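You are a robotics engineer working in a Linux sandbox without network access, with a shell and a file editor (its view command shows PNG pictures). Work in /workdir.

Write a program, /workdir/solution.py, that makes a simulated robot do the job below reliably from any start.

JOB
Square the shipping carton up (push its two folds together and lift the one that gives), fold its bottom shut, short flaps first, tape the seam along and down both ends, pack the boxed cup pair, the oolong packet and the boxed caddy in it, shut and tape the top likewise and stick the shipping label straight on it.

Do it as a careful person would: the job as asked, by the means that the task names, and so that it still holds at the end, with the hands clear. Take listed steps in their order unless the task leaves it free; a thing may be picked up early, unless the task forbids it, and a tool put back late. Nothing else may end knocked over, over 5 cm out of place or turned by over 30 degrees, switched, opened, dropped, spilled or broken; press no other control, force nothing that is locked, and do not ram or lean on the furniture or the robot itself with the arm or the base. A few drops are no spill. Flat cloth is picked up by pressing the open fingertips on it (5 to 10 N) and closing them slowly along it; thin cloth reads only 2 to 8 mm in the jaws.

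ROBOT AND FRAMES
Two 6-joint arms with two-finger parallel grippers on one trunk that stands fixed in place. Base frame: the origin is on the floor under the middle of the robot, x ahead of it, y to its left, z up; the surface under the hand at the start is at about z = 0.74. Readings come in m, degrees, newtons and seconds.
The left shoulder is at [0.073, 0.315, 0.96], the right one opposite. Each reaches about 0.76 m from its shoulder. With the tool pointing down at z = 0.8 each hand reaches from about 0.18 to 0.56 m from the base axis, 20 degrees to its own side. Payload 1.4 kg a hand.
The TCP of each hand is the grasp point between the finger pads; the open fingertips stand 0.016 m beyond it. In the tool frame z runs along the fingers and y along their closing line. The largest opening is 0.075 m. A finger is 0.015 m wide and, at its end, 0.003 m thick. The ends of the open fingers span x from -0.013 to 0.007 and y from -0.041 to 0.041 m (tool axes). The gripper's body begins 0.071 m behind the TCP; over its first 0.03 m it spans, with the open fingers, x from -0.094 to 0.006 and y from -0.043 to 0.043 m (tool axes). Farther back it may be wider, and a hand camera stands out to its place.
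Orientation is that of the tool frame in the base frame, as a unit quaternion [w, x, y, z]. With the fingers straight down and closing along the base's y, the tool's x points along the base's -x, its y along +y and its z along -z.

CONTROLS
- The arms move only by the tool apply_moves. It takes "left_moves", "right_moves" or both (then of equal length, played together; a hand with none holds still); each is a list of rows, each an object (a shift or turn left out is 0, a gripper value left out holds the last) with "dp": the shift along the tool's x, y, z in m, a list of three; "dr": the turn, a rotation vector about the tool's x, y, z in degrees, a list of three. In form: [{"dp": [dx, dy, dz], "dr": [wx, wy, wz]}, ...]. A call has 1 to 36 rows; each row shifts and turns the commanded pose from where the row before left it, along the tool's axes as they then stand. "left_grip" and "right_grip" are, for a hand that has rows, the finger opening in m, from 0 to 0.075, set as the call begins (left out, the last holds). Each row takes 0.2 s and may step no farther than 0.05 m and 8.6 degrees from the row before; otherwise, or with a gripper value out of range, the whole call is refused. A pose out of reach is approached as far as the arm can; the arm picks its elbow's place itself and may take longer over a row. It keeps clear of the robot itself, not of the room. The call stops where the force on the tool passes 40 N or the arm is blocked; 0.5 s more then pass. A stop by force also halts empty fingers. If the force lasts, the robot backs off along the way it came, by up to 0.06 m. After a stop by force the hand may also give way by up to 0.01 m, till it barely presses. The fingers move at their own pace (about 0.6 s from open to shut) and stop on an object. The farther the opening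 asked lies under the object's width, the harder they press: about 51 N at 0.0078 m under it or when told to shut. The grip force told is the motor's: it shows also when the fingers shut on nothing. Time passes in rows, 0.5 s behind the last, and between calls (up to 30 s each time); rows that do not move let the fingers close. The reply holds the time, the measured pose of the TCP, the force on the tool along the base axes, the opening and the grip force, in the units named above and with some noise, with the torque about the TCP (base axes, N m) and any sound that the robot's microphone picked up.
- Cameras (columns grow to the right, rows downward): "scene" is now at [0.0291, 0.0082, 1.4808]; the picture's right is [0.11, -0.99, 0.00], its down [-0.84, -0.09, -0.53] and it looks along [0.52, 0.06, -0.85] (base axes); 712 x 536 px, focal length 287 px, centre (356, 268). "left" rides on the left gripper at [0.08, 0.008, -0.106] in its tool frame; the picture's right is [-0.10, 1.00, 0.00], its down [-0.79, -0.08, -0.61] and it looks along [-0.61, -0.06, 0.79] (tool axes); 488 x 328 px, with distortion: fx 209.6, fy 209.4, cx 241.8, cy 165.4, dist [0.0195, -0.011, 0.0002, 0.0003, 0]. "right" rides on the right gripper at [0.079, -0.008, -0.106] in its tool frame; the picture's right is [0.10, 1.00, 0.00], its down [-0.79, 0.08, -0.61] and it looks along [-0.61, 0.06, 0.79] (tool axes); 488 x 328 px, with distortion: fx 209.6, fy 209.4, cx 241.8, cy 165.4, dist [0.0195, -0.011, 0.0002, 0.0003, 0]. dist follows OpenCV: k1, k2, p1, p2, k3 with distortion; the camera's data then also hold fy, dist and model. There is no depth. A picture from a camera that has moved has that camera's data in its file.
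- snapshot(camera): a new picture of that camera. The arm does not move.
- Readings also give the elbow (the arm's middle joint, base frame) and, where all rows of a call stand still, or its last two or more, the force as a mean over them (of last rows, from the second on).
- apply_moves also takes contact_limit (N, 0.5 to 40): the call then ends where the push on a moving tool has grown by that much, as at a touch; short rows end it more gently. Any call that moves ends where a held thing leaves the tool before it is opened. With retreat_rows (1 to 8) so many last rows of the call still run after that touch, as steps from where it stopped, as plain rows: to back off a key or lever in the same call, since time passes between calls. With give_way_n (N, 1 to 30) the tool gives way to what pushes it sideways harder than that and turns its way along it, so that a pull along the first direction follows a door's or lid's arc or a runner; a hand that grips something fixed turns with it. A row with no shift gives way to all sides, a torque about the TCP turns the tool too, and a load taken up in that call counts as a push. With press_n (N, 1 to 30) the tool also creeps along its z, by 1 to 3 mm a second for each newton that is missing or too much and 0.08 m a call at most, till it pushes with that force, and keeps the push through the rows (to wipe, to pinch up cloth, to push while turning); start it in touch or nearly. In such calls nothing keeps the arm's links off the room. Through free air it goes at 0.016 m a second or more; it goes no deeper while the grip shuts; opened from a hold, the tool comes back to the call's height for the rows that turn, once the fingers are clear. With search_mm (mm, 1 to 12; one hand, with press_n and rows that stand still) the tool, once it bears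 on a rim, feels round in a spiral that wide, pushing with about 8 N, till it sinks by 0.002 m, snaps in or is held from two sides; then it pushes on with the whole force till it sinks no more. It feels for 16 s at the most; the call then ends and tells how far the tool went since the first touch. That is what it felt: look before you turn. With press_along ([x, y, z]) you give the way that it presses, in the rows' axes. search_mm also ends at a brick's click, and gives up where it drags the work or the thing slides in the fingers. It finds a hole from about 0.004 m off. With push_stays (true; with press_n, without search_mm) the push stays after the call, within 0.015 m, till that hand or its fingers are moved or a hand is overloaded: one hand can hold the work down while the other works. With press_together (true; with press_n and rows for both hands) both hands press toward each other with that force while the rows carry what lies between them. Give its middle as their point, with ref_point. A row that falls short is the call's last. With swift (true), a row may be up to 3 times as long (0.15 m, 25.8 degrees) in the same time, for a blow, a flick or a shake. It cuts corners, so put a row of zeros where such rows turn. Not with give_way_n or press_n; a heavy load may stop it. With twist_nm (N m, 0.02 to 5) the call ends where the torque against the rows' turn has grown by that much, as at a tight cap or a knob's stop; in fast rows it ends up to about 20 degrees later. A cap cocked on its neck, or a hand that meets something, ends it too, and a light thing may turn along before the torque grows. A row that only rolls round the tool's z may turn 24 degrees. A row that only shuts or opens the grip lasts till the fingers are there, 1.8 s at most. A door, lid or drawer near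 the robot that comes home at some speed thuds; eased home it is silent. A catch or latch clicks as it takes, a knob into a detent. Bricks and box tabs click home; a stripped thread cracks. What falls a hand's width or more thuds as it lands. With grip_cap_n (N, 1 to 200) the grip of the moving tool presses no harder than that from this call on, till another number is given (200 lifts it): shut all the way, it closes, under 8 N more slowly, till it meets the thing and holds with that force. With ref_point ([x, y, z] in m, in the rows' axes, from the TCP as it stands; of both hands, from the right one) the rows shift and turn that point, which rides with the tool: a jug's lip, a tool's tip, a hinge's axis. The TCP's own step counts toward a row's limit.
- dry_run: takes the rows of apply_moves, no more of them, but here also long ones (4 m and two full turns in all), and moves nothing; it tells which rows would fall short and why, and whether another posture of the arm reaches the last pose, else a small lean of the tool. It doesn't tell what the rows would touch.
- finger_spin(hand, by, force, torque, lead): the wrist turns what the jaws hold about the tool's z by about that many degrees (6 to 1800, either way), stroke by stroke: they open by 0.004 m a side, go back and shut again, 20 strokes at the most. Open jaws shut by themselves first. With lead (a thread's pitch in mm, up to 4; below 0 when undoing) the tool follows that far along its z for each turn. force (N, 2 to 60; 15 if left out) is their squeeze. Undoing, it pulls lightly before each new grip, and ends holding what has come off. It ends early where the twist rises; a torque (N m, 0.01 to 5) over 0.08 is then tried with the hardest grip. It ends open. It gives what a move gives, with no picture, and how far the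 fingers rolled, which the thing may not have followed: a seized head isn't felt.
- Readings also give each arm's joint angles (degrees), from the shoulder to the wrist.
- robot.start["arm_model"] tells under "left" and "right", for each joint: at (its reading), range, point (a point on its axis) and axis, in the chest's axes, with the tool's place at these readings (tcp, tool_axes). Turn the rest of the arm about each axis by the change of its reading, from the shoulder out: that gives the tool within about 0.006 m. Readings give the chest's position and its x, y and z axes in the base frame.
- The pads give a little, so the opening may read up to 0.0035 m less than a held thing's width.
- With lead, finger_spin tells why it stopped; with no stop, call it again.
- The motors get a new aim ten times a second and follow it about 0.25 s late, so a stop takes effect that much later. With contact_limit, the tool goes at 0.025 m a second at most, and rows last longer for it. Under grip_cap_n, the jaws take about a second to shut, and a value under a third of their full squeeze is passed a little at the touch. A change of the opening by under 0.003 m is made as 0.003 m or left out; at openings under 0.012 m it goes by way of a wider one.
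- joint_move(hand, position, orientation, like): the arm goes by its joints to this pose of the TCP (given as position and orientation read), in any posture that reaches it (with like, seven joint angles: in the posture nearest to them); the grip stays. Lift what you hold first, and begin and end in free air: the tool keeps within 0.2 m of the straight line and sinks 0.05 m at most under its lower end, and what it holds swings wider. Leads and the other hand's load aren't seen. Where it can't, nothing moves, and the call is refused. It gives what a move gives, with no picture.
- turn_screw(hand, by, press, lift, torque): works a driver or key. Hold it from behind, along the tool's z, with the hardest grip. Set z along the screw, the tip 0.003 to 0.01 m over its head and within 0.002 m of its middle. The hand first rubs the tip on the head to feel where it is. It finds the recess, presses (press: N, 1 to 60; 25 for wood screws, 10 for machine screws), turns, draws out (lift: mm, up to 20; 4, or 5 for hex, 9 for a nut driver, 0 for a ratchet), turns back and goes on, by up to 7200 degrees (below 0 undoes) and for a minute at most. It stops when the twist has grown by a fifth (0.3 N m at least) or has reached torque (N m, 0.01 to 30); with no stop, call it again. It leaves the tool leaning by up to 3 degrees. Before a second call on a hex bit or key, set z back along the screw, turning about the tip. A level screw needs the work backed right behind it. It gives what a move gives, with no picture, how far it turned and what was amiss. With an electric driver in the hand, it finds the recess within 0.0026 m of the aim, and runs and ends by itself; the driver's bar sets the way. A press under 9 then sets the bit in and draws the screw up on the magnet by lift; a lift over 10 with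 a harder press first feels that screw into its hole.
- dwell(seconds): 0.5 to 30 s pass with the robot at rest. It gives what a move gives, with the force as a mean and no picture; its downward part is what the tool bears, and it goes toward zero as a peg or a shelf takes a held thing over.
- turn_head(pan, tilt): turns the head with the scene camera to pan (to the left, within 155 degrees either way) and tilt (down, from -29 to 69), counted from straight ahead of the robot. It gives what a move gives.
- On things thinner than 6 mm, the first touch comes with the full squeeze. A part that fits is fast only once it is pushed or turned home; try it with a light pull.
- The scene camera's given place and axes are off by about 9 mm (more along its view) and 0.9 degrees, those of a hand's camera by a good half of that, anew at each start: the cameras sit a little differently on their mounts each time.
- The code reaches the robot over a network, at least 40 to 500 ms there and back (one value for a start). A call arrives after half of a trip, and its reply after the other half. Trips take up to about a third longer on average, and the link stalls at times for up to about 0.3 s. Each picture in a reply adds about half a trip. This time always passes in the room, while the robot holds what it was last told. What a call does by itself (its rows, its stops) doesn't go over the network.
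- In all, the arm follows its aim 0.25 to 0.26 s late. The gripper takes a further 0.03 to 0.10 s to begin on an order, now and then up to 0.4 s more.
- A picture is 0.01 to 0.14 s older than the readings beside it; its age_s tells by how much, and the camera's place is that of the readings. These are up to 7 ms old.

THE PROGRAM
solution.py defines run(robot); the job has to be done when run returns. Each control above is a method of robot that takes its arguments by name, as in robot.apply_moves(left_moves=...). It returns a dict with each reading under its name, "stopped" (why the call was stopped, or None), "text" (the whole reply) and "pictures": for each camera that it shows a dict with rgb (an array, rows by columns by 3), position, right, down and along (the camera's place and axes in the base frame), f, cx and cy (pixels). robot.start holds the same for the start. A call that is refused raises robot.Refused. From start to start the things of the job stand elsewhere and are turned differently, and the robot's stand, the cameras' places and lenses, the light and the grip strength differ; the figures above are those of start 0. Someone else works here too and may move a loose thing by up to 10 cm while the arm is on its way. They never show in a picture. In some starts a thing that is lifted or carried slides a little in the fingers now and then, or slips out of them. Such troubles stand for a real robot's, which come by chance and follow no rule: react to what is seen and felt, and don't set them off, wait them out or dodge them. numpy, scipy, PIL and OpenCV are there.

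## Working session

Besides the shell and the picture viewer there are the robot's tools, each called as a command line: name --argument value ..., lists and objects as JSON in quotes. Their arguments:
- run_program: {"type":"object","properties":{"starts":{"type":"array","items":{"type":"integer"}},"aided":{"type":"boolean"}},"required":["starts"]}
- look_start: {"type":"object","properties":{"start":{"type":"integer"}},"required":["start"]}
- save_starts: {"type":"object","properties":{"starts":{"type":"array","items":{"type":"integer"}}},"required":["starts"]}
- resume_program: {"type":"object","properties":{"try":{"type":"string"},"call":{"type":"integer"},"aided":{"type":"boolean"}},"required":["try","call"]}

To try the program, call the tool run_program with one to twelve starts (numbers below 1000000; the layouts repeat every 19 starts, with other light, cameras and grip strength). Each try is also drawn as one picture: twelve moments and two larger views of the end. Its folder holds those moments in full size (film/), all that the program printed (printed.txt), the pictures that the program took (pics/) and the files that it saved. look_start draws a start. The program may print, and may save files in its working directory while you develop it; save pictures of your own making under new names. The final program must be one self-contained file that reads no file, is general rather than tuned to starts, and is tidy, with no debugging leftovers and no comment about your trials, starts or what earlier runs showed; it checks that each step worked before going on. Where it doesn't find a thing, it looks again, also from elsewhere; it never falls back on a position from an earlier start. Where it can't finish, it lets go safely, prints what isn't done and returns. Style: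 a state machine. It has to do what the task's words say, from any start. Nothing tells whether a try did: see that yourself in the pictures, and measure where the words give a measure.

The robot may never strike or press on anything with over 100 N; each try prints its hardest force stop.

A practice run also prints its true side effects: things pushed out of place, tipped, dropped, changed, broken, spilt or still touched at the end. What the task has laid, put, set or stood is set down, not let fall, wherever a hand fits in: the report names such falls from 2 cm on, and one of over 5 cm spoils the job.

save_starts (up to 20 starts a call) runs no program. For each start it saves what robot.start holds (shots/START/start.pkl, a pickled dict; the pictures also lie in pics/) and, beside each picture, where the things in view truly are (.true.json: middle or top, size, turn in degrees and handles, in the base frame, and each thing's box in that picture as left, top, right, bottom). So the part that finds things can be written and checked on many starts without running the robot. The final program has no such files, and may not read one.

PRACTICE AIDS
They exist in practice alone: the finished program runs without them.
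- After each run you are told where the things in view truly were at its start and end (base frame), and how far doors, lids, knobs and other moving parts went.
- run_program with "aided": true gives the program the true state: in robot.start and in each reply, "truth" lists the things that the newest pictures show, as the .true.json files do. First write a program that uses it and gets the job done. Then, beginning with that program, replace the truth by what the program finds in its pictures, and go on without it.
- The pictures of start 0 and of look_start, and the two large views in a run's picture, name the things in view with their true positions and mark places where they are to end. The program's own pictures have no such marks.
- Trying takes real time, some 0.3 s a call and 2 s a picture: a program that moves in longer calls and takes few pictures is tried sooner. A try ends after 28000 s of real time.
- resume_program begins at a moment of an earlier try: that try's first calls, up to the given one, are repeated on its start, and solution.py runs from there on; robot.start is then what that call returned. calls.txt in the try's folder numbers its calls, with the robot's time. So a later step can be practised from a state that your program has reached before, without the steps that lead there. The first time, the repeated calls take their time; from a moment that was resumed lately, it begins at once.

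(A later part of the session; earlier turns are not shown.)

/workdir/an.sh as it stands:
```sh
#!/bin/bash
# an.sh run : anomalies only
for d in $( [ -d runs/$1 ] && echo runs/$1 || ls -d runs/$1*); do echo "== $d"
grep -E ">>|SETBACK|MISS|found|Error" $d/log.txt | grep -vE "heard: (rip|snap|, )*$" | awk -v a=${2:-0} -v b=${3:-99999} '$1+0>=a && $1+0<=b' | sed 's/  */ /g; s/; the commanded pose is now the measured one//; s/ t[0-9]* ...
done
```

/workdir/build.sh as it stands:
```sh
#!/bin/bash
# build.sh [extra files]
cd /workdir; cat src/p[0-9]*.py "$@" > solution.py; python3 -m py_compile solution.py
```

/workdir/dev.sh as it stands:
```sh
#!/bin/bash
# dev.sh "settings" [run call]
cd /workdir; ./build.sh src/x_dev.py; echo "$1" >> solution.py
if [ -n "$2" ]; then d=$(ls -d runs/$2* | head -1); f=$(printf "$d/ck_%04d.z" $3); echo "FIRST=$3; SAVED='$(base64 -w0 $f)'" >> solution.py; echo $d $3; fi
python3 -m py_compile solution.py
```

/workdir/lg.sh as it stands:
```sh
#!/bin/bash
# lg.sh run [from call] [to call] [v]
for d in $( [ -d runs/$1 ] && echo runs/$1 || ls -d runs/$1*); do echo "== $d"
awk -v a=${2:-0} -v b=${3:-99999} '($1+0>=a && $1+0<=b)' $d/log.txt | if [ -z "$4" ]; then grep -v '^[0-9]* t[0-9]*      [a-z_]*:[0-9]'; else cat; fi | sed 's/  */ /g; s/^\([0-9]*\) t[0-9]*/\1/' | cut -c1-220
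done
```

```bash
cd /workdir && ./lg.sh 097 | cut -c1-170
```

```text
== runs/097_start81
488 CHECK pack 3 prepare:2082/pack
490 see look_round:1848/prepare m1.00 n155 moved [-1 -3 0] carton at [411 159 790] -9 [89 90 85 89 87 0 0 0 1] | err [-2 -2 0] yaw -0.3 true [90 ? ? ? ? 1 ? 1 ?] tilt 90
490 READY packing [411 159 0] -9 ease 0.3
493 see approach:1855/drag m1.00 n107 moved [1 0 0] boxed caddy at [667 373 760] 9 | err [1 1 0] yaw 1 tilt 0
498 >> drag:1988/move_aside stopped in row 3 (left hand): the arm was blocked (hand on something outside); the commanded pose is now the measured one
499 >> drag:1988/move_aside stopped in row 4 (left hand): the arm was blocked (hand on something outside); the commanded pose is now the measured one
504 CHECK pack 3 drag:1992/move_aside
506 see look_round:1848/drag m1.00 n152 moved [0 0 0] carton at [411 159 790] -9 [89 90 85 89 87 -0 1 0 1] | err [-2 -2 0] yaw -0.3 true [90 ? ? ? ? 1 ? 1 ?] tilt 90
506 MISS look_round:1848/drag m0.00 n24 moved [0 0 0] boxed caddy at [607 412 760] 10 | err [-59 39 0] yaw 1 tilt 0
507 found boxed caddy at [667 373 760] 9 | err [1 -0 0] yaw 1 tilt 0
507 SETBACK pack there is no room to take the boxed caddy
512 CHECK pack 3 prepare:2082/pack
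514 see look_round:1848/prepare m1.00 n153 moved [-0 -0 0] carton at [411 159 790] -9 [89 90 85 89 87 -0 1 0 1] | err [-2 -2 0] yaw -0.3 true [90 ? ? ? ? 1 ? 1 ?] tilt 90
514 READY packing [411 159 0] -9 ease 0.3
517 see approach:1855/drag m1.00 n108 moved [0 0 0] boxed caddy at [667 373 760] 9 | err [1 -0 0] yaw 1 tilt 0
522 >> drag:1988/move_aside stopped in row 3 (left hand): the arm was blocked (hand on something outside); the commanded pose is now the measured one
528 CHECK pack 3 drag:1992/move_aside
530 see look_round:1848/drag m1.00 n153 moved [0 0 0] carton at [411 159 790] -9 [89 90 85 89 87 -0 1 -0 1] | err [-2 -2 0] yaw -0.3 true [90 ? ? ? ? 1 ? 1 ?] tilt 90
530 MISS look_round:1848/drag m0.00 n24 moved [0 0 0] boxed caddy at [607 413 760] 9 | err [-60 43 0] yaw -3 tilt 0
531 found boxed caddy at [667 371 760] 13 | err [1 1 0] yaw 1 tilt 0
531 SETBACK pack there is no room to take the boxed caddy
536 CHECK pack 3 prepare:2082/pack
538 see look_round:1848/prepare m1.00 n153 moved [-0 -0 0] carton at [411 159 790] -9 [89 90 85 89 87 -0 1 -0 1] | err [-2 -2 0] yaw -0.3 true [90 ? ? ? ? 1 ? 1 ?] tilt 9
538 READY packing [411 159 0] -9 ease 0.3
541 see approach:1855/drag m0.99 n106 moved [0 0 0] boxed caddy at [668 371 760] 12 | err [1 1 0] yaw 0 tilt 0
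546 >> drag:1988/move_aside stopped in row 3 (left hand): the arm was blocked (hand on something outside); the commanded pose is now the measured one
547 >> drag:1988/move_aside stopped in row 5 (left hand): the arm was blocked (hand on something outside); the commanded pose is now the measured one
552 CHECK pack 3 drag:1992/move_aside
554 see look_round:1848/drag m1.00 n153 moved [0 0 0] carton at [411 159 790] -9 [89 90 85 89 87 -0 1 -0 1] | err [-2 -2 0] yaw -0.3 true [90 ? ? ? ? 1 ? 1 ?] tilt 90
554 MISS look_round:1848/drag m0.00 n24 moved [0 0 0] boxed caddy at [607 411 760] 12 | err [-58 40 0] yaw 1 tilt 0
555 found boxed caddy at [666 372 760] 12 | err [1 1 0] yaw -0 tilt 0
555 SETBACK pack there is no room to take the boxed caddy
560 CHECK pack 3 prepare:2082/pack
562 see look_round:1848/prepare m1.00 n153 moved [0 0 0] carton at [411 159 790] -9 [89 90 85 89 87 -0 1 -0 1] | err [-2 -2 0] yaw -0.3 true [90 ? ? ? ? 1 ? 1 ?] tilt 90
562 READY packing [411 159 0] -9 ease 0.3
565 see approach:1855/drag m1.00 n106 moved [0 -0 0] boxed caddy at [666 372 760] 12 | err [1 1 0] yaw -0 tilt 0
573 CHECK pack 3 drag:1992/move_aside
575 see look_round:1848/drag m1.00 n153 moved [-0 -0 0] carton at [411 159 790] -9 [89 90 85 89 87 -0 1 -0 1] | err [-2 -2 0] yaw -0.3 true [90 ? ? ? ? 1 ? 1 ?] tilt 90
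575 MISS look_round:1848/drag m0.00 n24 moved [0 0 0] boxed caddy at [606 412 760] 12 | err [-58 40 0] yaw -0 tilt 0
576 found boxed caddy at [666 372 760] 12 | err [1 0 0] yaw -0 tilt 0
576 carry boxed caddy to [360 480 760] 90
579 see approach:1855/take m1.00 n73 moved [0 1 0] boxed caddy at [666 373 760] 11 | err [2 1 0] yaw -0 tilt 0
587 hold take:1909/carry m0.97 n86 w54 [-2 -1 1] [-0 -1 -1] boxed caddy at [663 374 785] 11 | err [-1 1 1] yaw -0 tilt 1
590 hold put:1921/carry m0.99 n79 w54 [0 -0 -0] [-0 -0 -0] boxed caddy at [359 478 788] 89 | err [-1 -1 -0] yaw 0 tilt 1
597 see put:1931/carry m1.00 n73 moved [-2 3 0] boxed caddy at [358 483 760] 89 | err [-1 1 0] yaw -1 tilt 0
598 CHECK pack 3 prepare:2082/pack
600 see look_round:1848/prepare m1.00 n153 moved [0 0 0] carton at [411 159 790] -9 [89 90 85 89 87 -0 1 -0 1] | err [-2 -2 0] yaw -0.3 true [90 ? ? ? ? 1 ? 1 ?] tilt 90
600 READY packing [411 159 0] -9 ease 0.8
603 see approach:1855/take m0.99 n74 moved [0 -0 0] boxed caddy at [359 481 760] 89 | err [-0 -1 0] yaw -1 tilt 0
609 >> take:1908/pack_good stopped in row 4 (left hand): the held thing left the tool; the commanded pose is now the measured one
609 SETBACK pack what the left hand held has slipped out
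617 see fallen_in:2675/pack m1.00 n153 moved [-0 -0 0] carton at [411 159 790] -9 [89 90 85 89 87 -0 1 -0 1] | err [-3 -2 0] yaw -0.3 true [90 ? ? ? ? 1 ? 1 ?] tilt 90
620 CHECK pack 3 prepare:2082/pack
622 see look_round:1848/prepare m1.00 n153 moved [0 0 0] carton at [411 159 790] -9 [89 90 85 89 87 -0 1 -0 1] | err [-2 -2 0] yaw -0.3 true [90 ? ? ? ? 1 ? 1 ?] tilt 90
623 found boxed caddy at [370 483 760] 91 | err [-1 -0 0] yaw 1 tilt 0
623 READY packing [411 159 0] -9 ease 0.8
626 see approach:1855/take m0.99 n72 moved [-0 -0 0] boxed caddy at [370 482 760] 91 | err [-1 -1 0] yaw 0 tilt 0
634 hold take:1909/pack_good m0.64 n56 w54 [-2 -4 -0] [1 -0 0] boxed caddy at [369 483 792] 91 | err [0 1 1] yaw 0 tilt 1
637 hold pack_good:2656/pack m0.97 n72 w54 [-0 -1 -3] [1 1 1] boxed caddy at [400 100 945] -98 | err [-3 -1 3] yaw 1 tilt 3
639 see pack_good:2657/pack m0.98 n248 moved [-0 -1 0] carton at [411 159 790] -9 [90 90 85 89 87 -0 1 1 -0] | err [-3 -2 0] yaw -0.1 true [90 ? 90 90 90 1 -0 1 1] tilt 9
645 overlap boxed caddy 0.85 0.94
646 CHECK fold_top 3 prepare:2082/fold_flaps
646 END
```

```bash
cd /workdir && ./lg.sh 097 493 503 v | cut -c1-200; ./lg.sh 097 579 587 v | cut -c1-200; ls runs/097*/pics | head -20 | tr '\n' ' '; cat tmp/pic.py
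```

```text
== runs/097_start81
493 see approach:1855/drag m1.00 n107 moved [1 0 0] boxed caddy at [667 373 760] 9 | err [1 1 0] yaw 1 tilt 0
494 approach:1861/drag l[655 379 814] e[1 1 1] [0 -0 -0] F[-4 -1 1] w0
495 approach:1862/drag 
496 drag:1986/move_aside l[659 379 796] e[5 1 10] [0 -2 -0] F[-1 -0 2] w0
497 drag:1987/move_aside l[660 379 794] e[6 1 8] [0 -2 -0] F[-1 1 8] w0
498 >> drag:1988/move_aside stopped in row 3 (left hand): the arm was blocked (hand on something outside); the commanded pose is now the measured one
498 drag:1988/move_aside l[661 381 795] e[0 0 0] [0 0 0] F[-0 0 1] w0
499 >> drag:1988/move_aside stopped in row 4 (left hand): the arm was blocked (hand on something outside); the commanded pose is now the measured one
499 drag:1988/move_aside l[661 383 795] e[0 0 0] [0 0 0] F[0 0 2] w0 r[205 -402 977] e[0 0 0] [0 0 0] F[1 0 1] w0
500 drag:1989/move_aside l[583 420 778] e[-6 -1 -8] [-0 1 0] F[3 1 -2] w0
501 drag:1990/move_aside l[584 421 820] e[-5 -0 -6] [-0 1 0] F[-1 -2 -1] w0
== runs/097_start81
579 see approach:1855/take m1.00 n73 moved [0 1 0] boxed caddy at [666 373 760] 11 | err [2 1 0] yaw -0 tilt 0
580 approach:1861/take l[666 373 837] e[-1 0 -0] [-0 0 0] F[-4 -0 0] w75
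581 approach:1862/take 
582 take:1901/carry l[665 373 781] e[-1 -0 -1] [-0 0 -0] F[1 -1 -0] w75
583 take:1903/carry l[667 373 783] e[1 0 1] [-0 -0 -0] F[1 0 1] w75
584 take:1904/carry 
585 take:1908/carry l[667 373 808] e[1 0 -4] [-0 -0 -0] F[0 -1 -2] w54
587 hold take:1909/carry m0.97 n86 w54 [-2 -1 1] [-0 -1 -1] boxed caddy at [663 374 785] 11 | err [-1 1 1] yaw -0 tilt 1
544_scene.json 544_scene.png 546_scene.json 546_scene.png 547_left.json 547_left.png 560_scene.json 560_scene.png 561_scene.json 561_scene.png 568_scene.json 568_scene.png 570_scene.json 570_scene.png 571_left.json 571_left.png 584_scene.json 584_scene.png 585_scene.json 585_scene.png exec(open('/workdir/ck.py').read())
# pic.py run scale call:name[:x0,y0,x1,y1] ...
d=rundir(sys.argv[1]); sc=float(sys.argv[2]); ims=[]
for a in sys.argv[3:]:
    n,name,*c=a.split(':'); im=picture(d,int(n),name)[:,:,::-1]
    if c: x0,y0,x1,y1=map(int,c[0].split(',')); im=im[y0:y1,x0:x1]
    ims.append(cv2.resize(im,None,fx=sc,fy=sc,interpolation=cv2.INTER_CUBIC))
H=max(i.shape[0] for i in ims)
cv2.imwrite('/workdir/tmp/a.png',np.hstack([cv2.copyMakeBorder(i,0,H-i.shape[0],0,0,0) for i in ims]))
```

```bash
cd /workdir && grep CHECK runs/092_start88*/log.txt | head -4;  ./dev.sh "MAX_SETBACKS=3; STOP='s.state==\"pack\"'" 092_start88 56
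```

```text
53 t152 CHECK square 0 square:2240
56 t155 CHECK square 0 prepare:2067/square
133 t280 CHECK square 0 drag:1976/move_aside
171 t338 CHECK square 0 prepare:2067/square
runs/092_start88 56
```

resume_program --try "092_start88" --call 56 --aided true

```text
start 88: the program ran to its end; ended at 885 s after 399 calls; force stops 0; side effects: none; picture: runs/098_start88/film.png
truly, at the start (base frame, m): shipping carton middle [0.335, -0.025, 0.742], turned -90.0 degrees; boxed cup pair middle [0.235, 0.18, 0.759], turned -90.0 degrees; shipping carton inside top [0.293, -0.025, 0.813], turned -90.0 degrees; oolong packet middle [0.317, 0.211, 0.757], turned 65.0 degrees; boxed caddy middle [0.458, 0.201, 0.76], turned -139.0 degrees; shipping label middle [0.528, -0.435, 0.815], turned -90.0 degrees; shipping carton back bottom flap middle [0.251, -0.165, 0.751], turned to 0.0 degrees (shut 90.0, open 0.0); shipping carton front bottom flap middle [0.251, -0.025, 0.742], turned to 0.0 degrees (shut 90.0, open 0.0); shipping carton left bottom flap middle [0.255, 0.005, 0.748], turned to 0.0 degrees (shut 90.0, open 0.0); shipping carton back wall middle [0.335, -0.165, 0.751], turned to 178.0 degrees (shut 90.0, open 0.0); shipping carton left wall middle [0.335, 0.005, 0.748], turned to 2.0 degrees (shut 90.0, open 0.0); shipping carton left top flap middle [0.415, 0.005, 0.748], turned to 0.0 degrees (shut 90.0, open 0.0); shipping carton back top flap middle [0.419, -0.165, 0.751], turned to 0.0 degrees (shut 90.0, open 0.0); millstone bowl middle [0.375, 0.424, 0.771], turned -30.0 degrees; shipping carton front top flap middle [0.419, -0.025, 0.742], turned to 0.0 degrees (shut 90.0, open 0.0); millstone lid middle [0.245, 0.41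, 0.752], turned 90.0 degrees
truly, at the end (base frame, m): shipping carton middle [0.317, -0.237, 0.859], turned -37.0 degrees; boxed cup pair middle [0.257, 0.26, 0.759], turned -60.0 degrees; shipping carton inside top [0.36, -0.179, 0.901], turned -37.0 degrees; oolong packet middle [0.429, 0.344, 0.757], turned -90.0 degrees; boxed caddy middle [0.393, 0.241, 0.76], turned 150.0 degrees; shipping label middle [0.528, -0.435, 0.815], turned -90.0 degrees; millstone lid middle [0.245, 0.41, 0.752], turned 90.0 degrees; shipping carton front bottom flap middle [0.339, -0.208, 0.907], turned to 90.3 degrees (shut 90.0, open 0.0); infuser basket middle [0.235, 0.5, 0.758], turned 90.0 degrees; red tape gun middle [0.334, -0.404, 0.769], turned -64.0 degrees; millstone bowl middle [0.375, 0.425, 0.771], turned -29.0 degrees; crank handle middle [0.235, 0.579, 0.77], turned 90.0 degrees; shipping carton front top flap middle [0.317, -0.236, 0.775], turned to 0.3 degrees (shut 90.0, open 0.0); shipping carton left bottom flap middle [0.308, -0.139, 0.903], turned to 89.9 degrees (shut 90.0, open 0.0); tasting cup middle [0.22, -0.6, 0.754], turned 90.0 degrees; shipping carton right wall middle [0.442, -0.241, 0.859], turned to 89.8 degrees (shut 90.0, open 0.0)
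truly, parts that move: shipping carton back bottom flap turns from 90 (shut) to 0 (open) degrees: 0 at the start, -2 to 90.3 on the way, 90.3 at the end; shipping carton front bottom flap turns from 90 (shut) to 0 (open) degrees: 0 at the start, 0 to 90.3 on the way, 90.3 at the end; shipping carton left bottom flap turns from 90 (shut) to 0 (open) degrees: 0 at the start, 0 to 105.9 on the way, 89.9 at the end; shipping carton back wall turns from 90 (shut) to 0 (open) degrees: 178 at the start, 45 to 178 on the way, 90.2 at the end; shipping carton left wall turns from 90 (shut) to 0 (open) degrees: 2 at the start, 2 to 135 on the way, 89.8 at the end; shipping carton left top flap turns from 90 (shut) to 0 (open) degrees: 0 at the start, 0 to 1.6 on the way, 0.8 at the end; shipping carton back top flap turns from 90 (shut) to 0 (open) degrees: 0 at the start, 0 to 10.1 on the way, 2 at the end; shipping carton front top flap turns from 90 (shut) to 0 (open) degrees: 0 at the start, -3.9 to 2.7 on the way, 0.3 at the end
packing:
```

```bash
cd /workdir; N=30 ./an.sh 098; ./lg.sh 098 | grep -E "READY|carry|slide to|tape " | cut -c1-120
```

```text
== runs/098_start88
138 MISS look_round/drag m0.33 n30 moved [0 0 0] boxed cup pair at [263 181 759] 90 | err [-23 9 0] yaw -0 tilt 0
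139 found boxed cup pair at [286 173 759] 88 | err [0 0 0] yaw -2 tilt 0
291 >> fold_flaps/fold_bottom stopped in row 4 (left hand): the held thing left the tool
62 carry tape gun to [332 -552 769] -64
65 see approach:1855/take m0.87 n79 moved [-1 -3 0] tape gun at [456 -444 769] -1 | err [-0 -0 0] [-0 2 0] yaw -1 tilt 0
73 hold take:1909/carry m0.93 n58 w22 [-2 3 3] [0 -2 0] tape gun at [455 -445 795] -1 | err [-1 -1 1] [-1 1 4] yaw -1 ti
76 hold put:1921/carry m0.98 n53 w22 [0 -0 1] [-0 -2 1] tape gun at [336 -549 792] -63 | err [-0 1 -1] [0 1 5] yaw 0 til
83 see put:1931/carry m0.88 n105 moved [6 5 0] tape gun at [338 -547 769] -62 | err [-1 2 0] [-0 2 0] yaw 0 tilt 0
83 carry oolong packet to [420 340 757] -90
94 hold take:1909/carry m0.92 n92 w49 [12 1 -7] [-2 -8 0] oolong packet at [310 220 781] 65 | err [4 9 -7] yaw -0 tilt 1
97 hold put:1921/carry m0.98 n94 w49 [-10 -0 6] [-0 4 -0] oolong packet at [416 351 798] -90 | err [-2 -3 -2] yaw -1 til
104 see put:1931/carry m0.96 n113 moved [-3 3 0] oolong packet at [417 343 757] -90 | err [-0 -1 0] yaw 0 tilt 0
104 carry boxed caddy to [320 360 760] 180
115 hold take:1909/carry m1.00 n78 w54 [-0 -2 -0] [-0 -0 -0] boxed caddy at [449 202 791] 40 | err [-0 -0 -0] yaw -0 til
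118 hold put:1921/carry m0.99 n86 w54 [-0 0 0] [0 0 -0] boxed caddy at [319 362 792] 180 | err [-2 -1 -0] yaw -0 tilt 1
125 see put:1931/carry m1.00 n85 moved [-2 3 0] boxed caddy at [318 363 760] 180 | err [-1 -2 0] yaw -0 tilt 0
139 carry boxed cup pair to [260 240 759] 120
150 hold take:1909/carry m0.91 n76 w54 [18 -2 -6] [-1 -11 1] boxed cup pair at [285 155 781] 90 | err [-1 -17 -8] yaw 0 
153 hold put:1921/carry m0.78 n87 w54 [2 -0 -1] [-0 -4 0] boxed cup pair at [256 243 798] 121 | err [8 -14 -10] yaw 1 ti
160 see put:1931/carry m0.53 n104 moved [-9 11 0] boxed cup pair at [251 251 759] 120 | err [6 -10 0] yaw 0 tilt 0
160 slide to [345 -50 0] 0
176 carry boxed caddy to [300 360 760] -150
187 hold take:1909/carry m0.98 n57 w54 [-0 0 -1] [-0 0 -0] boxed caddy at [319 363 792] -180 | err [-1 -1 -2] yaw 0 tilt
190 hold put:1921/carry m0.98 n57 w54 [-0 0 0] [0 -0 -0] boxed caddy at [299 358 790] -150 | err [-2 0 -1] yaw -0 tilt 0
197 see put:1931/carry m1.00 n82 moved [-2 -2 0] boxed caddy at [298 358 760] -150 | err [-1 -0 0] yaw 0 tilt 0
197 READY squaring [343 -52 0] -1 ease 0.6
232 carry boxed caddy to [380 240 760] -30
243 hold take:1909/carry m1.00 n75 w54 [1 -1 -1] [0 -1 0] boxed caddy at [300 358 791] -150 | err [-1 -0 -1] yaw 0 tilt 
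246 hold put:1921/carry m1.00 n79 w54 [-1 0 2] [-0 0 -0] boxed caddy at [379 240 793] -30 | err [-2 -0 1] yaw -0 tilt 1
253 see put:1931/carry m1.00 n93 moved [-1 0 0] boxed caddy at [379 240 760] -30 | err [-2 -1 0] yaw 0 tilt 0
253 READY lambda [341 41 0] -1 ease 1.3
277 READY folding [345 36 0] -1 ease 1.3
334 carry tape gun to [332 -552 769] -64
337 see approach:1855/take m0.83 n96 moved [-1 1 0] tape gun at [339 -549 769] -62 | err [0 0 0] [1 -0 0] yaw 0 tilt 0
345 hold take:1909/carry m0.94 n50 w22 [0 -3 4] [-0 -2 -0] tape gun at [338 -547 793] -62 | err [-0 -0 1] [0 -1 5] yaw -
348 hold put:1921/carry m0.96 n48 w22 [-0 -0 -0] [0 -1 0] tape gun at [333 -551 796] -64 | err [0 -0 0] [1 -0 5] yaw 0 t
355 see put:1931/carry m0.85 n97 moved [2 -0 0] tape gun at [334 -552 769] -64 | err [0 1 0] [-0 1 0] yaw 0 tilt 0
355 slide to [345 -185 0] 55
375 READY taping [343 -188 0] 54 ease 0.4
378 see approach:1855/take m0.83 n166 moved [-2 5 0] tape gun at [334 -549 769] -64 | err [-0 3 0] [-1 3 0] yaw 0 tilt 0
386 hold take:1909/tape_seam m0.23 n107 w22 [-1 1 4] [-0 1 0] tape gun at [335 -548 798] -63 | err [-0 2 4] [-1 1 6] yaw
401 hold tape_seam:2542/tape_bottom m0.78 n187 w22 [1 1 -3] [0 -2 -0] tape gun at [460 -277 903] -126 | err [-3 0 5] [-4
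438 hold put:1921/tape_seam m0.76 n115 w22 [-1 1 3] [-0 1 -0] tape gun at [330 -550 796] -63 | err [-0 1 5] [-0 1 5] yaw
445 see put:1931/tape_seam m0.85 n156 moved [3 -2 0] tape gun at [337 -551 769] -64 | err [-1 2 0] [0 2 0] yaw 0 tilt 0
449 tape ###################
449 tape #########
449 tape ###
454 tape ###################
454 tape #########
454 tape ####
```

```bash
cd /workdir && ./dev.sh "MAX_SETBACKS=5"
```

```text
(no output)
```

run_program --starts '[89,90,91,92,93,94,95,96,97,98,99,100]' --aided true

```text
start 89: the program ran to its end; ended at 1505 s after 861 calls; force stops 1, the hardest at 44 N; side effects: none; picture: runs/099_start89/film.png
truly, at the start (base frame, m): boxed cup pair middle [0.307, 0.403, 0.759], turned -68.0 degrees; shipping carton inside top [0.272, 0.033, 0.813], turned -90.0 degrees; oolong packet middle [0.216, 0.206, 0.757], turned -74.0 degrees; boxed caddy middle [0.419, 0.283, 0.76], turned 53.0 degrees; shipping label middle [0.537, -0.267, 0.815], turned -90.0 degrees; infuser basket middle [0.235, 0.6, 0.758], turned 90.0 degrees; crank handle middle [0.235, 0.679, 0.77], turned 90.0 degrees; shipping carton back bottom flap middle [0.23, -0.107, 0.751], turned to 0.0 degrees (shut 90.0, open 0.0); millstone lid middle [0.245, 0.51, 0.752], turned 90.0 degrees; shipping carton back wall middle [0.313, -0.107, 0.751], turned to 178.0 degrees (shut 90.0, open 0.0); millstone bowl middle [0.375, 0.524, 0.771], turned -30.0 degrees; shipping carton front bottom flap middle [0.23, 0.033, 0.742], turned to 0.0 degrees (shut 90.0, open 0.0); shipping carton left bottom flap middle [0.234, 0.063, 0.748], turned to 0.0 degrees (shut 90.0, open 0.0); shipping carton left wall middle [0.314, 0.063, 0.748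], turned to 2.0 degrees (shut 90.0, open 0.0); parts holder middle [0.235, 0.725, 0.757], turned -90.0 degrees; shipping carton back top flap middle [0.397, -0.107, 0.751], turned to 0.0 degrees (shut 90.0, open 0.0)
truly, at the end (base frame, m): shipping carton middle [0.401, -0.149, 0.79], turned -13.0 degrees; oolong packet middle [0.344, -0.208, 0.802], turned 166.0 degrees; boxed caddy middle [0.443, -0.233, 0.767], turned 168.0 degrees; shipping label middle [0.537, -0.267, 0.815], turned -90.0 degrees; tasting cup middle [0.14, -0.5, 0.754], turned 90.0 degrees; tasting cup middle [0.22, -0.5, 0.754], turned 90.0 degrees; millstone lid middle [0.245, 0.51, 0.752], turned 90.0 degrees; shipping carton back top flap middle [0.374, -0.26, 0.858], turned to 56.4 degrees (shut 90.0, open 0.0); tasting cup middle [0.3, -0.5, 0.754], turned 90.0 degrees; shipping carton left top flap middle [0.32, -0.204, 0.836], turned to 87.3 degrees (shut 90.0, open 0.0); tasting cup middle [0.14, -0.58, 0.754], turned 90.0 degrees; tasting cup middle [0.22, -0.58, 0.754], turned 90.0 degrees; shipping carton back wall middle [0.368, -0.289, 0.79], turned to 90.0 degrees (shut 90.0, open 0.0); red tape gun middle [0.401, -0.349, 0.816], turned -78.0 degrees; infuser basket middle [0.235, 0.6, 0.758], turned 90.0 degrees; millstone bowl middle [0.375, 0.524, 0.771], turned -30.0 degrees
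truly, parts that move: shipping carton back bottom flap turns from 90 (shut) to 0 (open) degrees: 0 at the start, 0 to 90.3 on the way, 90 at the end; shipping carton back wall turns from 90 (shut) to 0 (open) degrees: 178 at the start, 45 to 178 on the way, 90 at the end; shipping carton front bottom flap turns from 90 (shut) to 0 (open) degrees: 0 at the start, 0 to 90.4 on the way, 90 at the end; shipping carton left bottom flap turns from 90 (shut) to 0 (open) degrees: 0 at the start, 0 to 106.2 on the way, 89.7 at the end; shipping carton left wall turns from 90 (shut) to 0 (open) degrees: 2 at the start, 2 to 135 on the way, 90 at the end; shipping carton back top flap turns from 90 (shut) to 0 (open) degrees: 0 at the start, 0 to 90.3 on the way, 56.4 at the end; shipping carton left top flap turns from 90 (shut) to 0 (open) degrees: 0 at the start, 0 to 101.3 on the way, 87.3 at the end; shipping carton front top flap turns from 90 (shut) to 0 (open) degrees: 0 at the start, -4.1 to 90.3 on the way, 53.1 at the end
taping the top: the flaps are not shut
taping the top: there is no room to take the tape gun
taping the top: there is no room to take the tape gun
taping the top: the tape gun is nowhere to be seen
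not done: taping the top, labelling, putting the tape gun back

start 90: the program ran to its end; ended at 1393 s after 780 calls; force stops 0; side effects: none; picture: runs/099_start90/film.png
truly, at the start (base frame, m): shipping carton middle [0.324, 0.212, 0.742], turned -60.0 degrees; boxed cup pair middle [0.287, 0.46, 0.759], turned -79.0 degrees; shipping carton inside top [0.287, 0.191, 0.813], turned -60.0 degrees; oolong packet middle [0.381, 0.47, 0.757], turned 79.0 degrees; boxed caddy middle [0.541, 0.418, 0.76], turned 18.0 degrees; shipping label middle [0.577, -0.243, 0.815], turned -89.0 degrees; shipping carton back bottom flap middle [0.321, 0.049, 0.751], turned to 0.0 degrees (shut 90.0, open 0.0); shipping carton front bottom flap middle [0.251, 0.17, 0.742], turned to 0.0 degrees (shut 90.0, open 0.0); shipping carton back wall middle [0.394, 0.091, 0.751], turned to 178.0 degrees (shut 90.0, open 0.0); shipping carton left bottom flap middle [0.239, 0.198, 0.748], turned to 0.0 degrees (shut 90.0, open 0.0); shipping carton left wall middle [0.309, 0.238, 0.748], turned to 2.0 degrees (shut 90.0, open 0.0); shipping carton left top flap middle [0.378, 0.278, 0.748], turned to 0.0 degrees (shut 90.0, open 0.0); shipping carton back top flap middle [0.466, 0.133, 0.751], turned to 0.0 degrees (shut 90.0, open 0.0); shipping carton front top flap middle [0.396, 0.254, 0.742], turned to 0.0 degrees (shut 90.0, open 0.0); red tape gun middle [0.379, -0.19, 0.769], turned 0.0 degrees; millstone lid middle [0.295, 0.61, 0.752], turned 90.0 degrees
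truly, at the end (base frame, m): shipping carton middle [0.477, 0.03, 0.79], turned -84.0 degrees; shipping label middle [0.367, 0.022, 0.84], turned 5.0 degrees; tasting cup middle [0.19, -0.4, 0.754], turned 90.0 degrees; tasting cup middle [0.27, -0.4, 0.754], turned 90.0 degrees; tasting cup middle [0.19, -0.48, 0.754], turned 90.0 degrees; tasting cup middle [0.27, -0.48, 0.754], turned 90.0 degrees; tasting cup middle [0.35, -0.4, 0.754], turned 90.0 degrees; tasting cup middle [0.35, -0.48, 0.754], turned 90.0 degrees; millstone lid middle [0.295, 0.61, 0.752], turned 90.0 degrees; little teapot middle [0.439, -0.444, 0.765], turned -82.0 degrees; millstone bowl middle [0.425, 0.624, 0.771], turned -30.0 degrees; red tape gun middle [0.382, -0.19, 0.769], turned 0.0 degrees; little teapot lid middle [0.445, -0.56, 0.754], turned 90.0 degrees; infuser basket middle [0.285, 0.7, 0.758], turned 90.0 degrees; shipping carton left wall middle [0.396, 0.124, 0.79], turned to 90.0 degrees (shut 90.0, open 0.0); lined presentation box middle [0.28, -0.7, 0.759], turned -90.0 degrees
truly, parts that move: shipping carton back bottom flap turns from 90 (shut) to 0 (open) degrees: 0 at the start, 0 to 90.3 on the way, 90 at the end; shipping carton front bottom flap turns from 90 (shut) to 0 (open) degrees: 0 at the start, 0 to 90.3 on the way, 90 at the end; shipping carton back wall turns from 90 (shut) to 0 (open) degrees: 178 at the start, 45 to 178 on the way, 90 at the end; shipping carton left bottom flap turns from 90 (shut) to 0 (open) degrees: 0 at the start, 0 to 107.2 on the way, 89.7 at the end; shipping carton left wall turns from 90 (shut) to 0 (open) degrees: 2 at the start, 2 to 135 on the way, 90 at the end; shipping carton left top flap turns from 90 (shut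) to 0 (open) degrees: 0 at the start, 0 to 101.3 on the way, 89.8 at the end; shipping carton back top flap turns from 90 (shut) to 0 (open) degrees: 0 at the start, 0 to 90.3 on the way, 90.2 at the end; shipping carton front top flap turns from 90 (shut) to 0 (open) degrees: 0 at the start, -2.9 to 90.3 on the way, 90.1 at the end
the carton is packed, taped and labelled

start 91: the program ran to its end; ended at 1450 s after 821 calls; force stops 0; side effects: none; picture: runs/099_start91/film.png
truly, at the start (base frame, m): shipping carton middle [0.402, 0.172, 0.742], turned -78.0 degrees; boxed cup pair middle [0.343, 0.381, 0.759], turned 157.0 degrees; shipping carton inside top [0.361, 0.163, 0.813], turned -78.0 degrees; oolong packet middle [0.322, 0.499, 0.757], turned -164.0 degrees; boxed caddy middle [0.521, 0.469, 0.76], turned -132.0 degrees; shipping label middle [0.633, -0.228, 0.815], turned -89.0 degrees; shipping carton back bottom flap middle [0.35, 0.017, 0.751], turned to 0.0 degrees (shut 90.0, open 0.0); shipping carton front bottom flap middle [0.32, 0.154, 0.742], turned to 0.0 degrees (shut 90.0, open 0.0); shipping carton back wall middle [0.432, 0.035, 0.751], turned to 178.0 degrees (shut 90.0, open 0.0); shipping carton left bottom flap middle [0.317, 0.184, 0.748], turned to 0.0 degrees (shut 90.0, open 0.0); shipping carton left wall middle [0.395, 0.201, 0.748], turned to 2.0 degrees (shut 90.0, open 0.0); shipping carton left top flap middle [0.473, 0.218, 0.748], turned to 0.0 degrees (shut 90.0, open 0.0); shipping carton front top flap middle [0.484, 0.19, 0.742], turned to 0.0 degrees (shut 90.0, open 0.0); red tape gun middle [0.427, -0.182, 0.769], turned 2.0 degrees; shipping carton back top flap middle [0.513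, 0.053, 0.751], turned to 0.0 degrees (shut 90.0, open 0.0); millstone lid middle [0.345, 0.61, 0.752], turned 90.0 degrees
truly, at the end (base frame, m): shipping carton middle [0.519, 0.035, 0.79], turned -84.0 degrees; shipping label middle [0.412, 0.025, 0.84], turned 8.0 degrees; tasting cup middle [0.24, -0.4, 0.754], turned 90.0 degrees; tasting cup middle [0.24, -0.48, 0.754], turned 90.0 degrees; tasting cup middle [0.32, -0.4, 0.754], turned 90.0 degrees; tasting cup middle [0.32, -0.48, 0.754], turned 90.0 degrees; tasting cup middle [0.4, -0.4, 0.754], turned 90.0 degrees; tasting cup middle [0.4, -0.48, 0.754], turned 90.0 degrees; millstone lid middle [0.345, 0.61, 0.752], turned 90.0 degrees; little teapot middle [0.49, -0.444, 0.765], turned -85.0 degrees; lined presentation box middle [0.33, -0.7, 0.759], turned -90.0 degrees; red tape gun middle [0.43, -0.181, 0.769], turned 1.0 degrees; little teapot lid middle [0.495, -0.56, 0.754], turned 90.0 degrees; millstone bowl middle [0.475, 0.624, 0.771], turned -30.0 degrees; shipping carton left wall middle [0.436, 0.128, 0.79], turned to 90.0 degrees (shut 90.0, open 0.0); shipping carton left top flap middle [0.44, 0.092, 0.834], turned to 89.8 degrees (shut 90.0, open 0.0)
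truly, parts that move: shipping carton back bottom flap turns from 90 (shut) to 0 (open) degrees: 0 at the start, -2.5 to 90.3 on the way, 90 at the end; shipping carton front bottom flap turns from 90 (shut) to 0 (open) degrees: 0 at the start, 0 to 90.4 on the way, 90 at the end; shipping carton back wall turns from 90 (shut) to 0 (open) degrees: 178 at the start, 45 to 178 on the way, 90 at the end; shipping carton left bottom flap turns from 90 (shut) to 0 (open) degrees: 0 at the start, 0 to 106.2 on the way, 89.7 at the end; shipping carton left wall turns from 90 (shut) to 0 (open) degrees: 2 at the start, 2 to 135 on the way, 90 at the end; shipping carton left top flap turns from 90 (shut) to 0 (open) degrees: 0 at the start, 0 to 101.3 on the way, 89.8 at the end; shipping carton front top flap turns from 90 (shut) to 0 (open) degrees: 0 at the start, -10.9 to 90.4 on the way, 90.1 at the end; shipping carton back top flap turns from 90 (shut) to 0 (open) degrees: 0 at the start, -8.3 to 90.4 on the way, 90.1 at the end
the carton is packed, taped and labelled

start 92: the program ran to its end; ended at 1799 s after 988 calls; force stops 0; side effects: none; picture: runs/099_start92/film.png
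truly, at the start (base frame, m): shipping carton middle [0.313, 0.048, 0.742], turned -106.0 degrees; boxed cup pair middle [0.254, 0.289, 0.759], turned 83.0 degrees; shipping carton inside top [0.273, 0.06, 0.813], turned -106.0 degrees; oolong packet middle [0.356, 0.345, 0.757], turned 108.0 degrees; boxed caddy middle [0.407, 0.223, 0.76], turned -2.0 degrees; shipping label middle [0.532, -0.317, 0.815], turned -94.0 degrees; shipping carton back wall middle [0.275, -0.087, 0.751], turned to 178.0 degrees (shut 90.0, open 0.0); shipping carton back bottom flap middle [0.195, -0.064, 0.751], turned to 0.0 degrees (shut 90.0, open 0.0); shipping carton front bottom flap middle [0.233, 0.071, 0.742], turned to 0.0 degrees (shut 90.0, open 0.0); shipping carton left wall middle [0.322, 0.077, 0.748], turned to 2.0 degrees (shut 90.0, open 0.0); shipping carton left bottom flap middle [0.245, 0.099, 0.748], turned to 0.0 degrees (shut 90.0, open 0.0); shipping carton back top flap middle [0.356, -0.109, 0.751], turned to 0.0 degrees (shut 90.0, open 0.0); shipping carton front top flap middle [0.394, 0.025, 0.742], turned to 0.0 degrees (shut 90.0, open 0.0); shipping carton left top flap middle [0.398, 0.055, 0.748], turned to 0.0 degrees (shut 90.0, open 0.0); carton leaflet middle [0.551, 0.13, 0.886], turned -86.0 degrees; millstone bowl middle [0.375, 0.524, 0.771], turned -30.0 degrees
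truly, at the end (base frame, m): shipping carton middle [0.425, -0.088, 0.79], turned -86.0 degrees; shipping label middle [0.319, -0.092, 0.84], turned 4.0 degrees; tasting cup middle [0.22, -0.5, 0.754], turned 90.0 degrees; millstone lid middle [0.245, 0.51, 0.752], turned 90.0 degrees; tasting cup middle [0.14, -0.5, 0.754], turned 90.0 degrees; tasting cup middle [0.3, -0.5, 0.754], turned 90.0 degrees; red tape gun middle [0.334, -0.292, 0.769], turned 0.0 degrees; millstone bowl middle [0.375, 0.524, 0.771], turned -30.0 degrees; tasting cup middle [0.22, -0.58, 0.754], turned 90.0 degrees; infuser basket middle [0.235, 0.6, 0.758], turned 90.0 degrees; tasting cup middle [0.14, -0.58, 0.754], turned 90.0 degrees; tasting cup middle [0.3, -0.58, 0.754], turned 90.0 degrees; shipping carton right top flap middle [0.358, -0.159, 0.834], turned to 89.8 degrees (shut 90.0, open 0.0); shipping carton right wall middle [0.36, -0.195, 0.79], turned to 90.0 degrees (shut 90.0, open 0.0); little teapot middle [0.391, -0.543, 0.765], turned -90.0 degrees; crank handle middle [0.235, 0.679, 0.77], turned 90.0 degrees
truly, parts that move: shipping carton back wall turns from 90 (shut) to 0 (open) degrees: 178 at the start, 45 to 178 on the way, 90 at the end; shipping carton back bottom flap turns from 90 (shut) to 0 (open) degrees: 0 at the start, -1.3 to 90.3 on the way, 90 at the end; shipping carton front bottom flap turns from 90 (shut) to 0 (open) degrees: 0 at the start, 0 to 90.3 on the way, 90 at the end; shipping carton left wall turns from 90 (shut) to 0 (open) degrees: 2 at the start, 2 to 135 on the way, 90 at the end; shipping carton left bottom flap turns from 90 (shut) to 0 (open) degrees: 0 at the start, 0 to 105.6 on the way, 89.7 at the end; shipping carton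 back top flap turns from 90 (shut) to 0 (open) degrees: 0 at the start, 0 to 90.3 on the way, 90.1 at the end; shipping carton front top flap turns from 90 (shut) to 0 (open) degrees: 0 at the start, -5.1 to 90.3 on the way, 90.1 at the end; shipping carton left top flap turns from 90 (shut) to 0 (open) degrees: 0 at the start, 0 to 101.4 on the way, 89.8 at the end
squaring the carton: what the left hand held has slipped out
squaring the carton: what the left hand held has slipped out
packing: what the left hand held has slipped out
the carton is packed, taped and labelled

start 93: the program ran to its end; ended at 1282 s after 751 calls; force stops 0; side effects: none; picture: runs/099_start93/film.png
truly, at the start (base frame, m): shipping carton middle [0.385, 0.075, 0.742], turned -90.0 degrees; boxed cup pair middle [0.258, 0.332, 0.759], turned 117.0 degrees; shipping carton inside top [0.343, 0.075, 0.813], turned -90.0 degrees; oolong packet middle [0.493, 0.249, 0.757], turned 159.0 degrees; boxed caddy middle [0.468, 0.356, 0.76], turned -118.0 degrees; shipping label middle [0.578, -0.335, 0.815], turned -90.0 degrees; shipping carton back bottom flap middle [0.301, -0.065, 0.751], turned to 0.0 degrees (shut 90.0, open 0.0); shipping carton back wall middle [0.385, -0.065, 0.751], turned to 178.0 degrees (shut 90.0, open 0.0); shipping carton left wall middle [0.385, 0.105, 0.748], turned to 2.0 degrees (shut 90.0, open 0.0); shipping carton left bottom flap middle [0.305, 0.105, 0.748], turned to 0.0 degrees (shut 90.0, open 0.0); shipping carton front bottom flap middle [0.301, 0.075, 0.742], turned to 0.0 degrees (shut 90.0, open 0.0); shipping carton left top flap middle [0.465, 0.105, 0.748], turned to 0.0 degrees (shut 90.0, open 0.0);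 millstone lid middle [0.295, 0.51, 0.752], turned 90.0 degrees; shipping carton back top flap middle [0.469, -0.065, 0.751], turned to 0.0 degrees (shut 90.0, open 0.0); millstone bowl middle [0.425, 0.524, 0.771], turned -30.0 degrees; shipping carton front top flap middle [0.469, 0.075, 0.742], turned to 0.0 degrees (shut 90.0, open 0.0)
truly, at the end (base frame, m): shipping carton middle [0.484, -0.076, 0.79], turned -86.0 degrees; shipping label middle [0.379, -0.083, 0.84], turned 4.0 degrees; tasting cup middle [0.19, -0.5, 0.754], turned 90.0 degrees; tasting cup middle [0.27, -0.5, 0.754], turned 90.0 degrees; millstone lid middle [0.295, 0.51, 0.752], turned 90.0 degrees; tasting cup middle [0.35, -0.5, 0.754], turned 90.0 degrees; tasting cup middle [0.19, -0.58, 0.754], turned 90.0 degrees; tasting cup middle [0.27, -0.58, 0.754], turned 90.0 degrees; infuser basket middle [0.285, 0.6, 0.758], turned 90.0 degrees; red tape gun middle [0.381, -0.289, 0.769], turned 0.0 degrees; tasting cup middle [0.35, -0.58, 0.754], turned 90.0 degrees; millstone bowl middle [0.425, 0.524, 0.771], turned -30.0 degrees; little teapot middle [0.439, -0.543, 0.765], turned -82.0 degrees; shipping carton right wall middle [0.42, -0.183, 0.79], turned to 90.0 degrees (shut 90.0, open 0.0); shipping carton right top flap middle [0.417, -0.147, 0.834], turned to 89.8 degrees (shut 90.0, open 0.0); shipping carton back top flap middle [0.377, -0.083, 0.838], turned to 90.1 degrees (shut 90.0, open 0.0)
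truly, parts that move: shipping carton back bottom flap turns from 90 (shut) to 0 (open) degrees: 0 at the start, 0 to 90.3 on the way, 90 at the end; shipping carton back wall turns from 90 (shut) to 0 (open) degrees: 178 at the start, 45 to 178 on the way, 90 at the end; shipping carton left wall turns from 90 (shut) to 0 (open) degrees: 2 at the start, 2 to 135 on the way, 90 at the end; shipping carton left bottom flap turns from 90 (shut) to 0 (open) degrees: 0 at the start, 0 to 105.8 on the way, 89.7 at the end; shipping carton front bottom flap turns from 90 (shut) to 0 (open) degrees: 0 at the start, 0 to 90.4 on the way, 90 at the end; shipping carton left top flap turns from 90 (shut) to 0 (open) degrees: 0 at the start, 0 to 101.3 on the way, 89.8 at the end; shipping carton back top flap turns from 90 (shut) to 0 (open) degrees: 0 at the start, 0 to 90.4 on the way, 90.1 at the end; shipping carton front top flap turns from 90 (shut) to 0 (open) degrees: 0 at the start, -4.5 to 90.3 on the way, 90.1 at the end
the carton is packed, taped and labelled

start 94: the program ran to its end; ended at 1348 s after 785 calls; force stops 0; side effects: none; picture: runs/099_start94/film.png
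truly, at the start (base frame, m): shipping carton middle [0.379, 0.051, 0.742], turned -82.0 degrees; boxed cup pair middle [0.408, 0.253, 0.759], turned -29.0 degrees; shipping carton inside top [0.337, 0.046, 0.813], turned -82.0 degrees; oolong packet middle [0.518, 0.371, 0.757], turned 176.0 degrees; boxed caddy middle [0.375, 0.407, 0.76], turned -20.0 degrees; shipping label middle [0.578, -0.335, 0.815], turned -90.0 degrees; shipping carton front bottom flap middle [0.296, 0.04, 0.742], turned to 0.0 degrees (shut 90.0, open 0.0); shipping carton left bottom flap middle [0.296, 0.071, 0.748], turned to 0.0 degrees (shut 90.0, open 0.0); shipping carton back bottom flap middle [0.314, -0.098, 0.751], turned to 0.0 degrees (shut 90.0, open 0.0); millstone lid middle [0.295, 0.51, 0.752], turned 90.0 degrees; shipping carton left wall middle [0.375, 0.081, 0.748], turned to 2.0 degrees (shut 90.0, open 0.0); shipping carton back wall middle [0.398, -0.087, 0.751], turned to 178.0 degrees (shut 90.0, open 0.0); infuser basket middle [0.285, 0.6, 0.758], turned 90.0 degrees; crank handle middle [0.285, 0.679, 0.77], turned 90.0 degrees; millstone bowl middle [0.425, 0.524, 0.771], turned -30.0 degrees; shipping carton left top flap middle [0.454, 0.092, 0.748], turned to 0.0 degrees (shut 90.0, open 0.0)
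truly, at the end (base frame, m): shipping carton middle [0.467, -0.032, 0.79], turned -84.0 degrees; shipping label middle [0.363, -0.047, 0.84], turned 5.0 degrees; tasting cup middle [0.19, -0.5, 0.754], turned 90.0 degrees; tasting cup middle [0.27, -0.5, 0.754], turned 90.0 degrees; millstone lid middle [0.295, 0.51, 0.752], turned 90.0 degrees; tasting cup middle [0.19, -0.58, 0.754], turned 90.0 degrees; tasting cup middle [0.35, -0.5, 0.754], turned 90.0 degrees; tasting cup middle [0.27, -0.58, 0.754], turned 90.0 degrees; infuser basket middle [0.285, 0.6, 0.758], turned 90.0 degrees; millstone bowl middle [0.425, 0.524, 0.771], turned -30.0 degrees; tasting cup middle [0.35, -0.58, 0.754], turned 90.0 degrees; red tape gun middle [0.386, -0.252, 0.769], turned 1.0 degrees; little teapot middle [0.439, -0.543, 0.765], turned -82.0 degrees; shipping carton right wall middle [0.405, -0.14, 0.79], turned to 89.9 degrees (shut 90.0, open 0.0); shipping carton right top flap middle [0.402, -0.105, 0.834], turned to 89.9 degrees (shut 90.0, open 0.0); parts holder middle [0.285, 0.725, 0.757], turned -90.0 degrees
truly, parts that move: shipping carton front bottom flap turns from 90 (shut) to 0 (open) degrees: 0 at the start, 0 to 90.3 on the way, 90 at the end; shipping carton left bottom flap turns from 90 (shut) to 0 (open) degrees: 0 at the start, 0 to 105.4 on the way, 89.7 at the end; shipping carton back bottom flap turns from 90 (shut) to 0 (open) degrees: 0 at the start, 0 to 90.3 on the way, 90 at the end; shipping carton left wall turns from 90 (shut) to 0 (open) degrees: 2 at the start, 2 to 135 on the way, 89.9 at the end; shipping carton back wall turns from 90 (shut) to 0 (open) degrees: 178 at the start, 45 to 178 on the way, 90.1 at the end; shipping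 carton left top flap turns from 90 (shut) to 0 (open) degrees: 0 at the start, 0 to 101.4 on the way, 89.9 at the end; shipping carton front top flap turns from 90 (shut) to 0 (open) degrees: 0 at the start, -4.9 to 90.3 on the way, 90.1 at the end; shipping carton back top flap turns from 90 (shut) to 0 (open) degrees: 0 at the start, 0 to 90.4 on the way, 90.2 at the end
the carton is packed, taped and labelled

start 95: the program ran to its end; ended at 1611 s after 862 calls; force stops 0; side effects: none; picture: runs/099_start95/film.png
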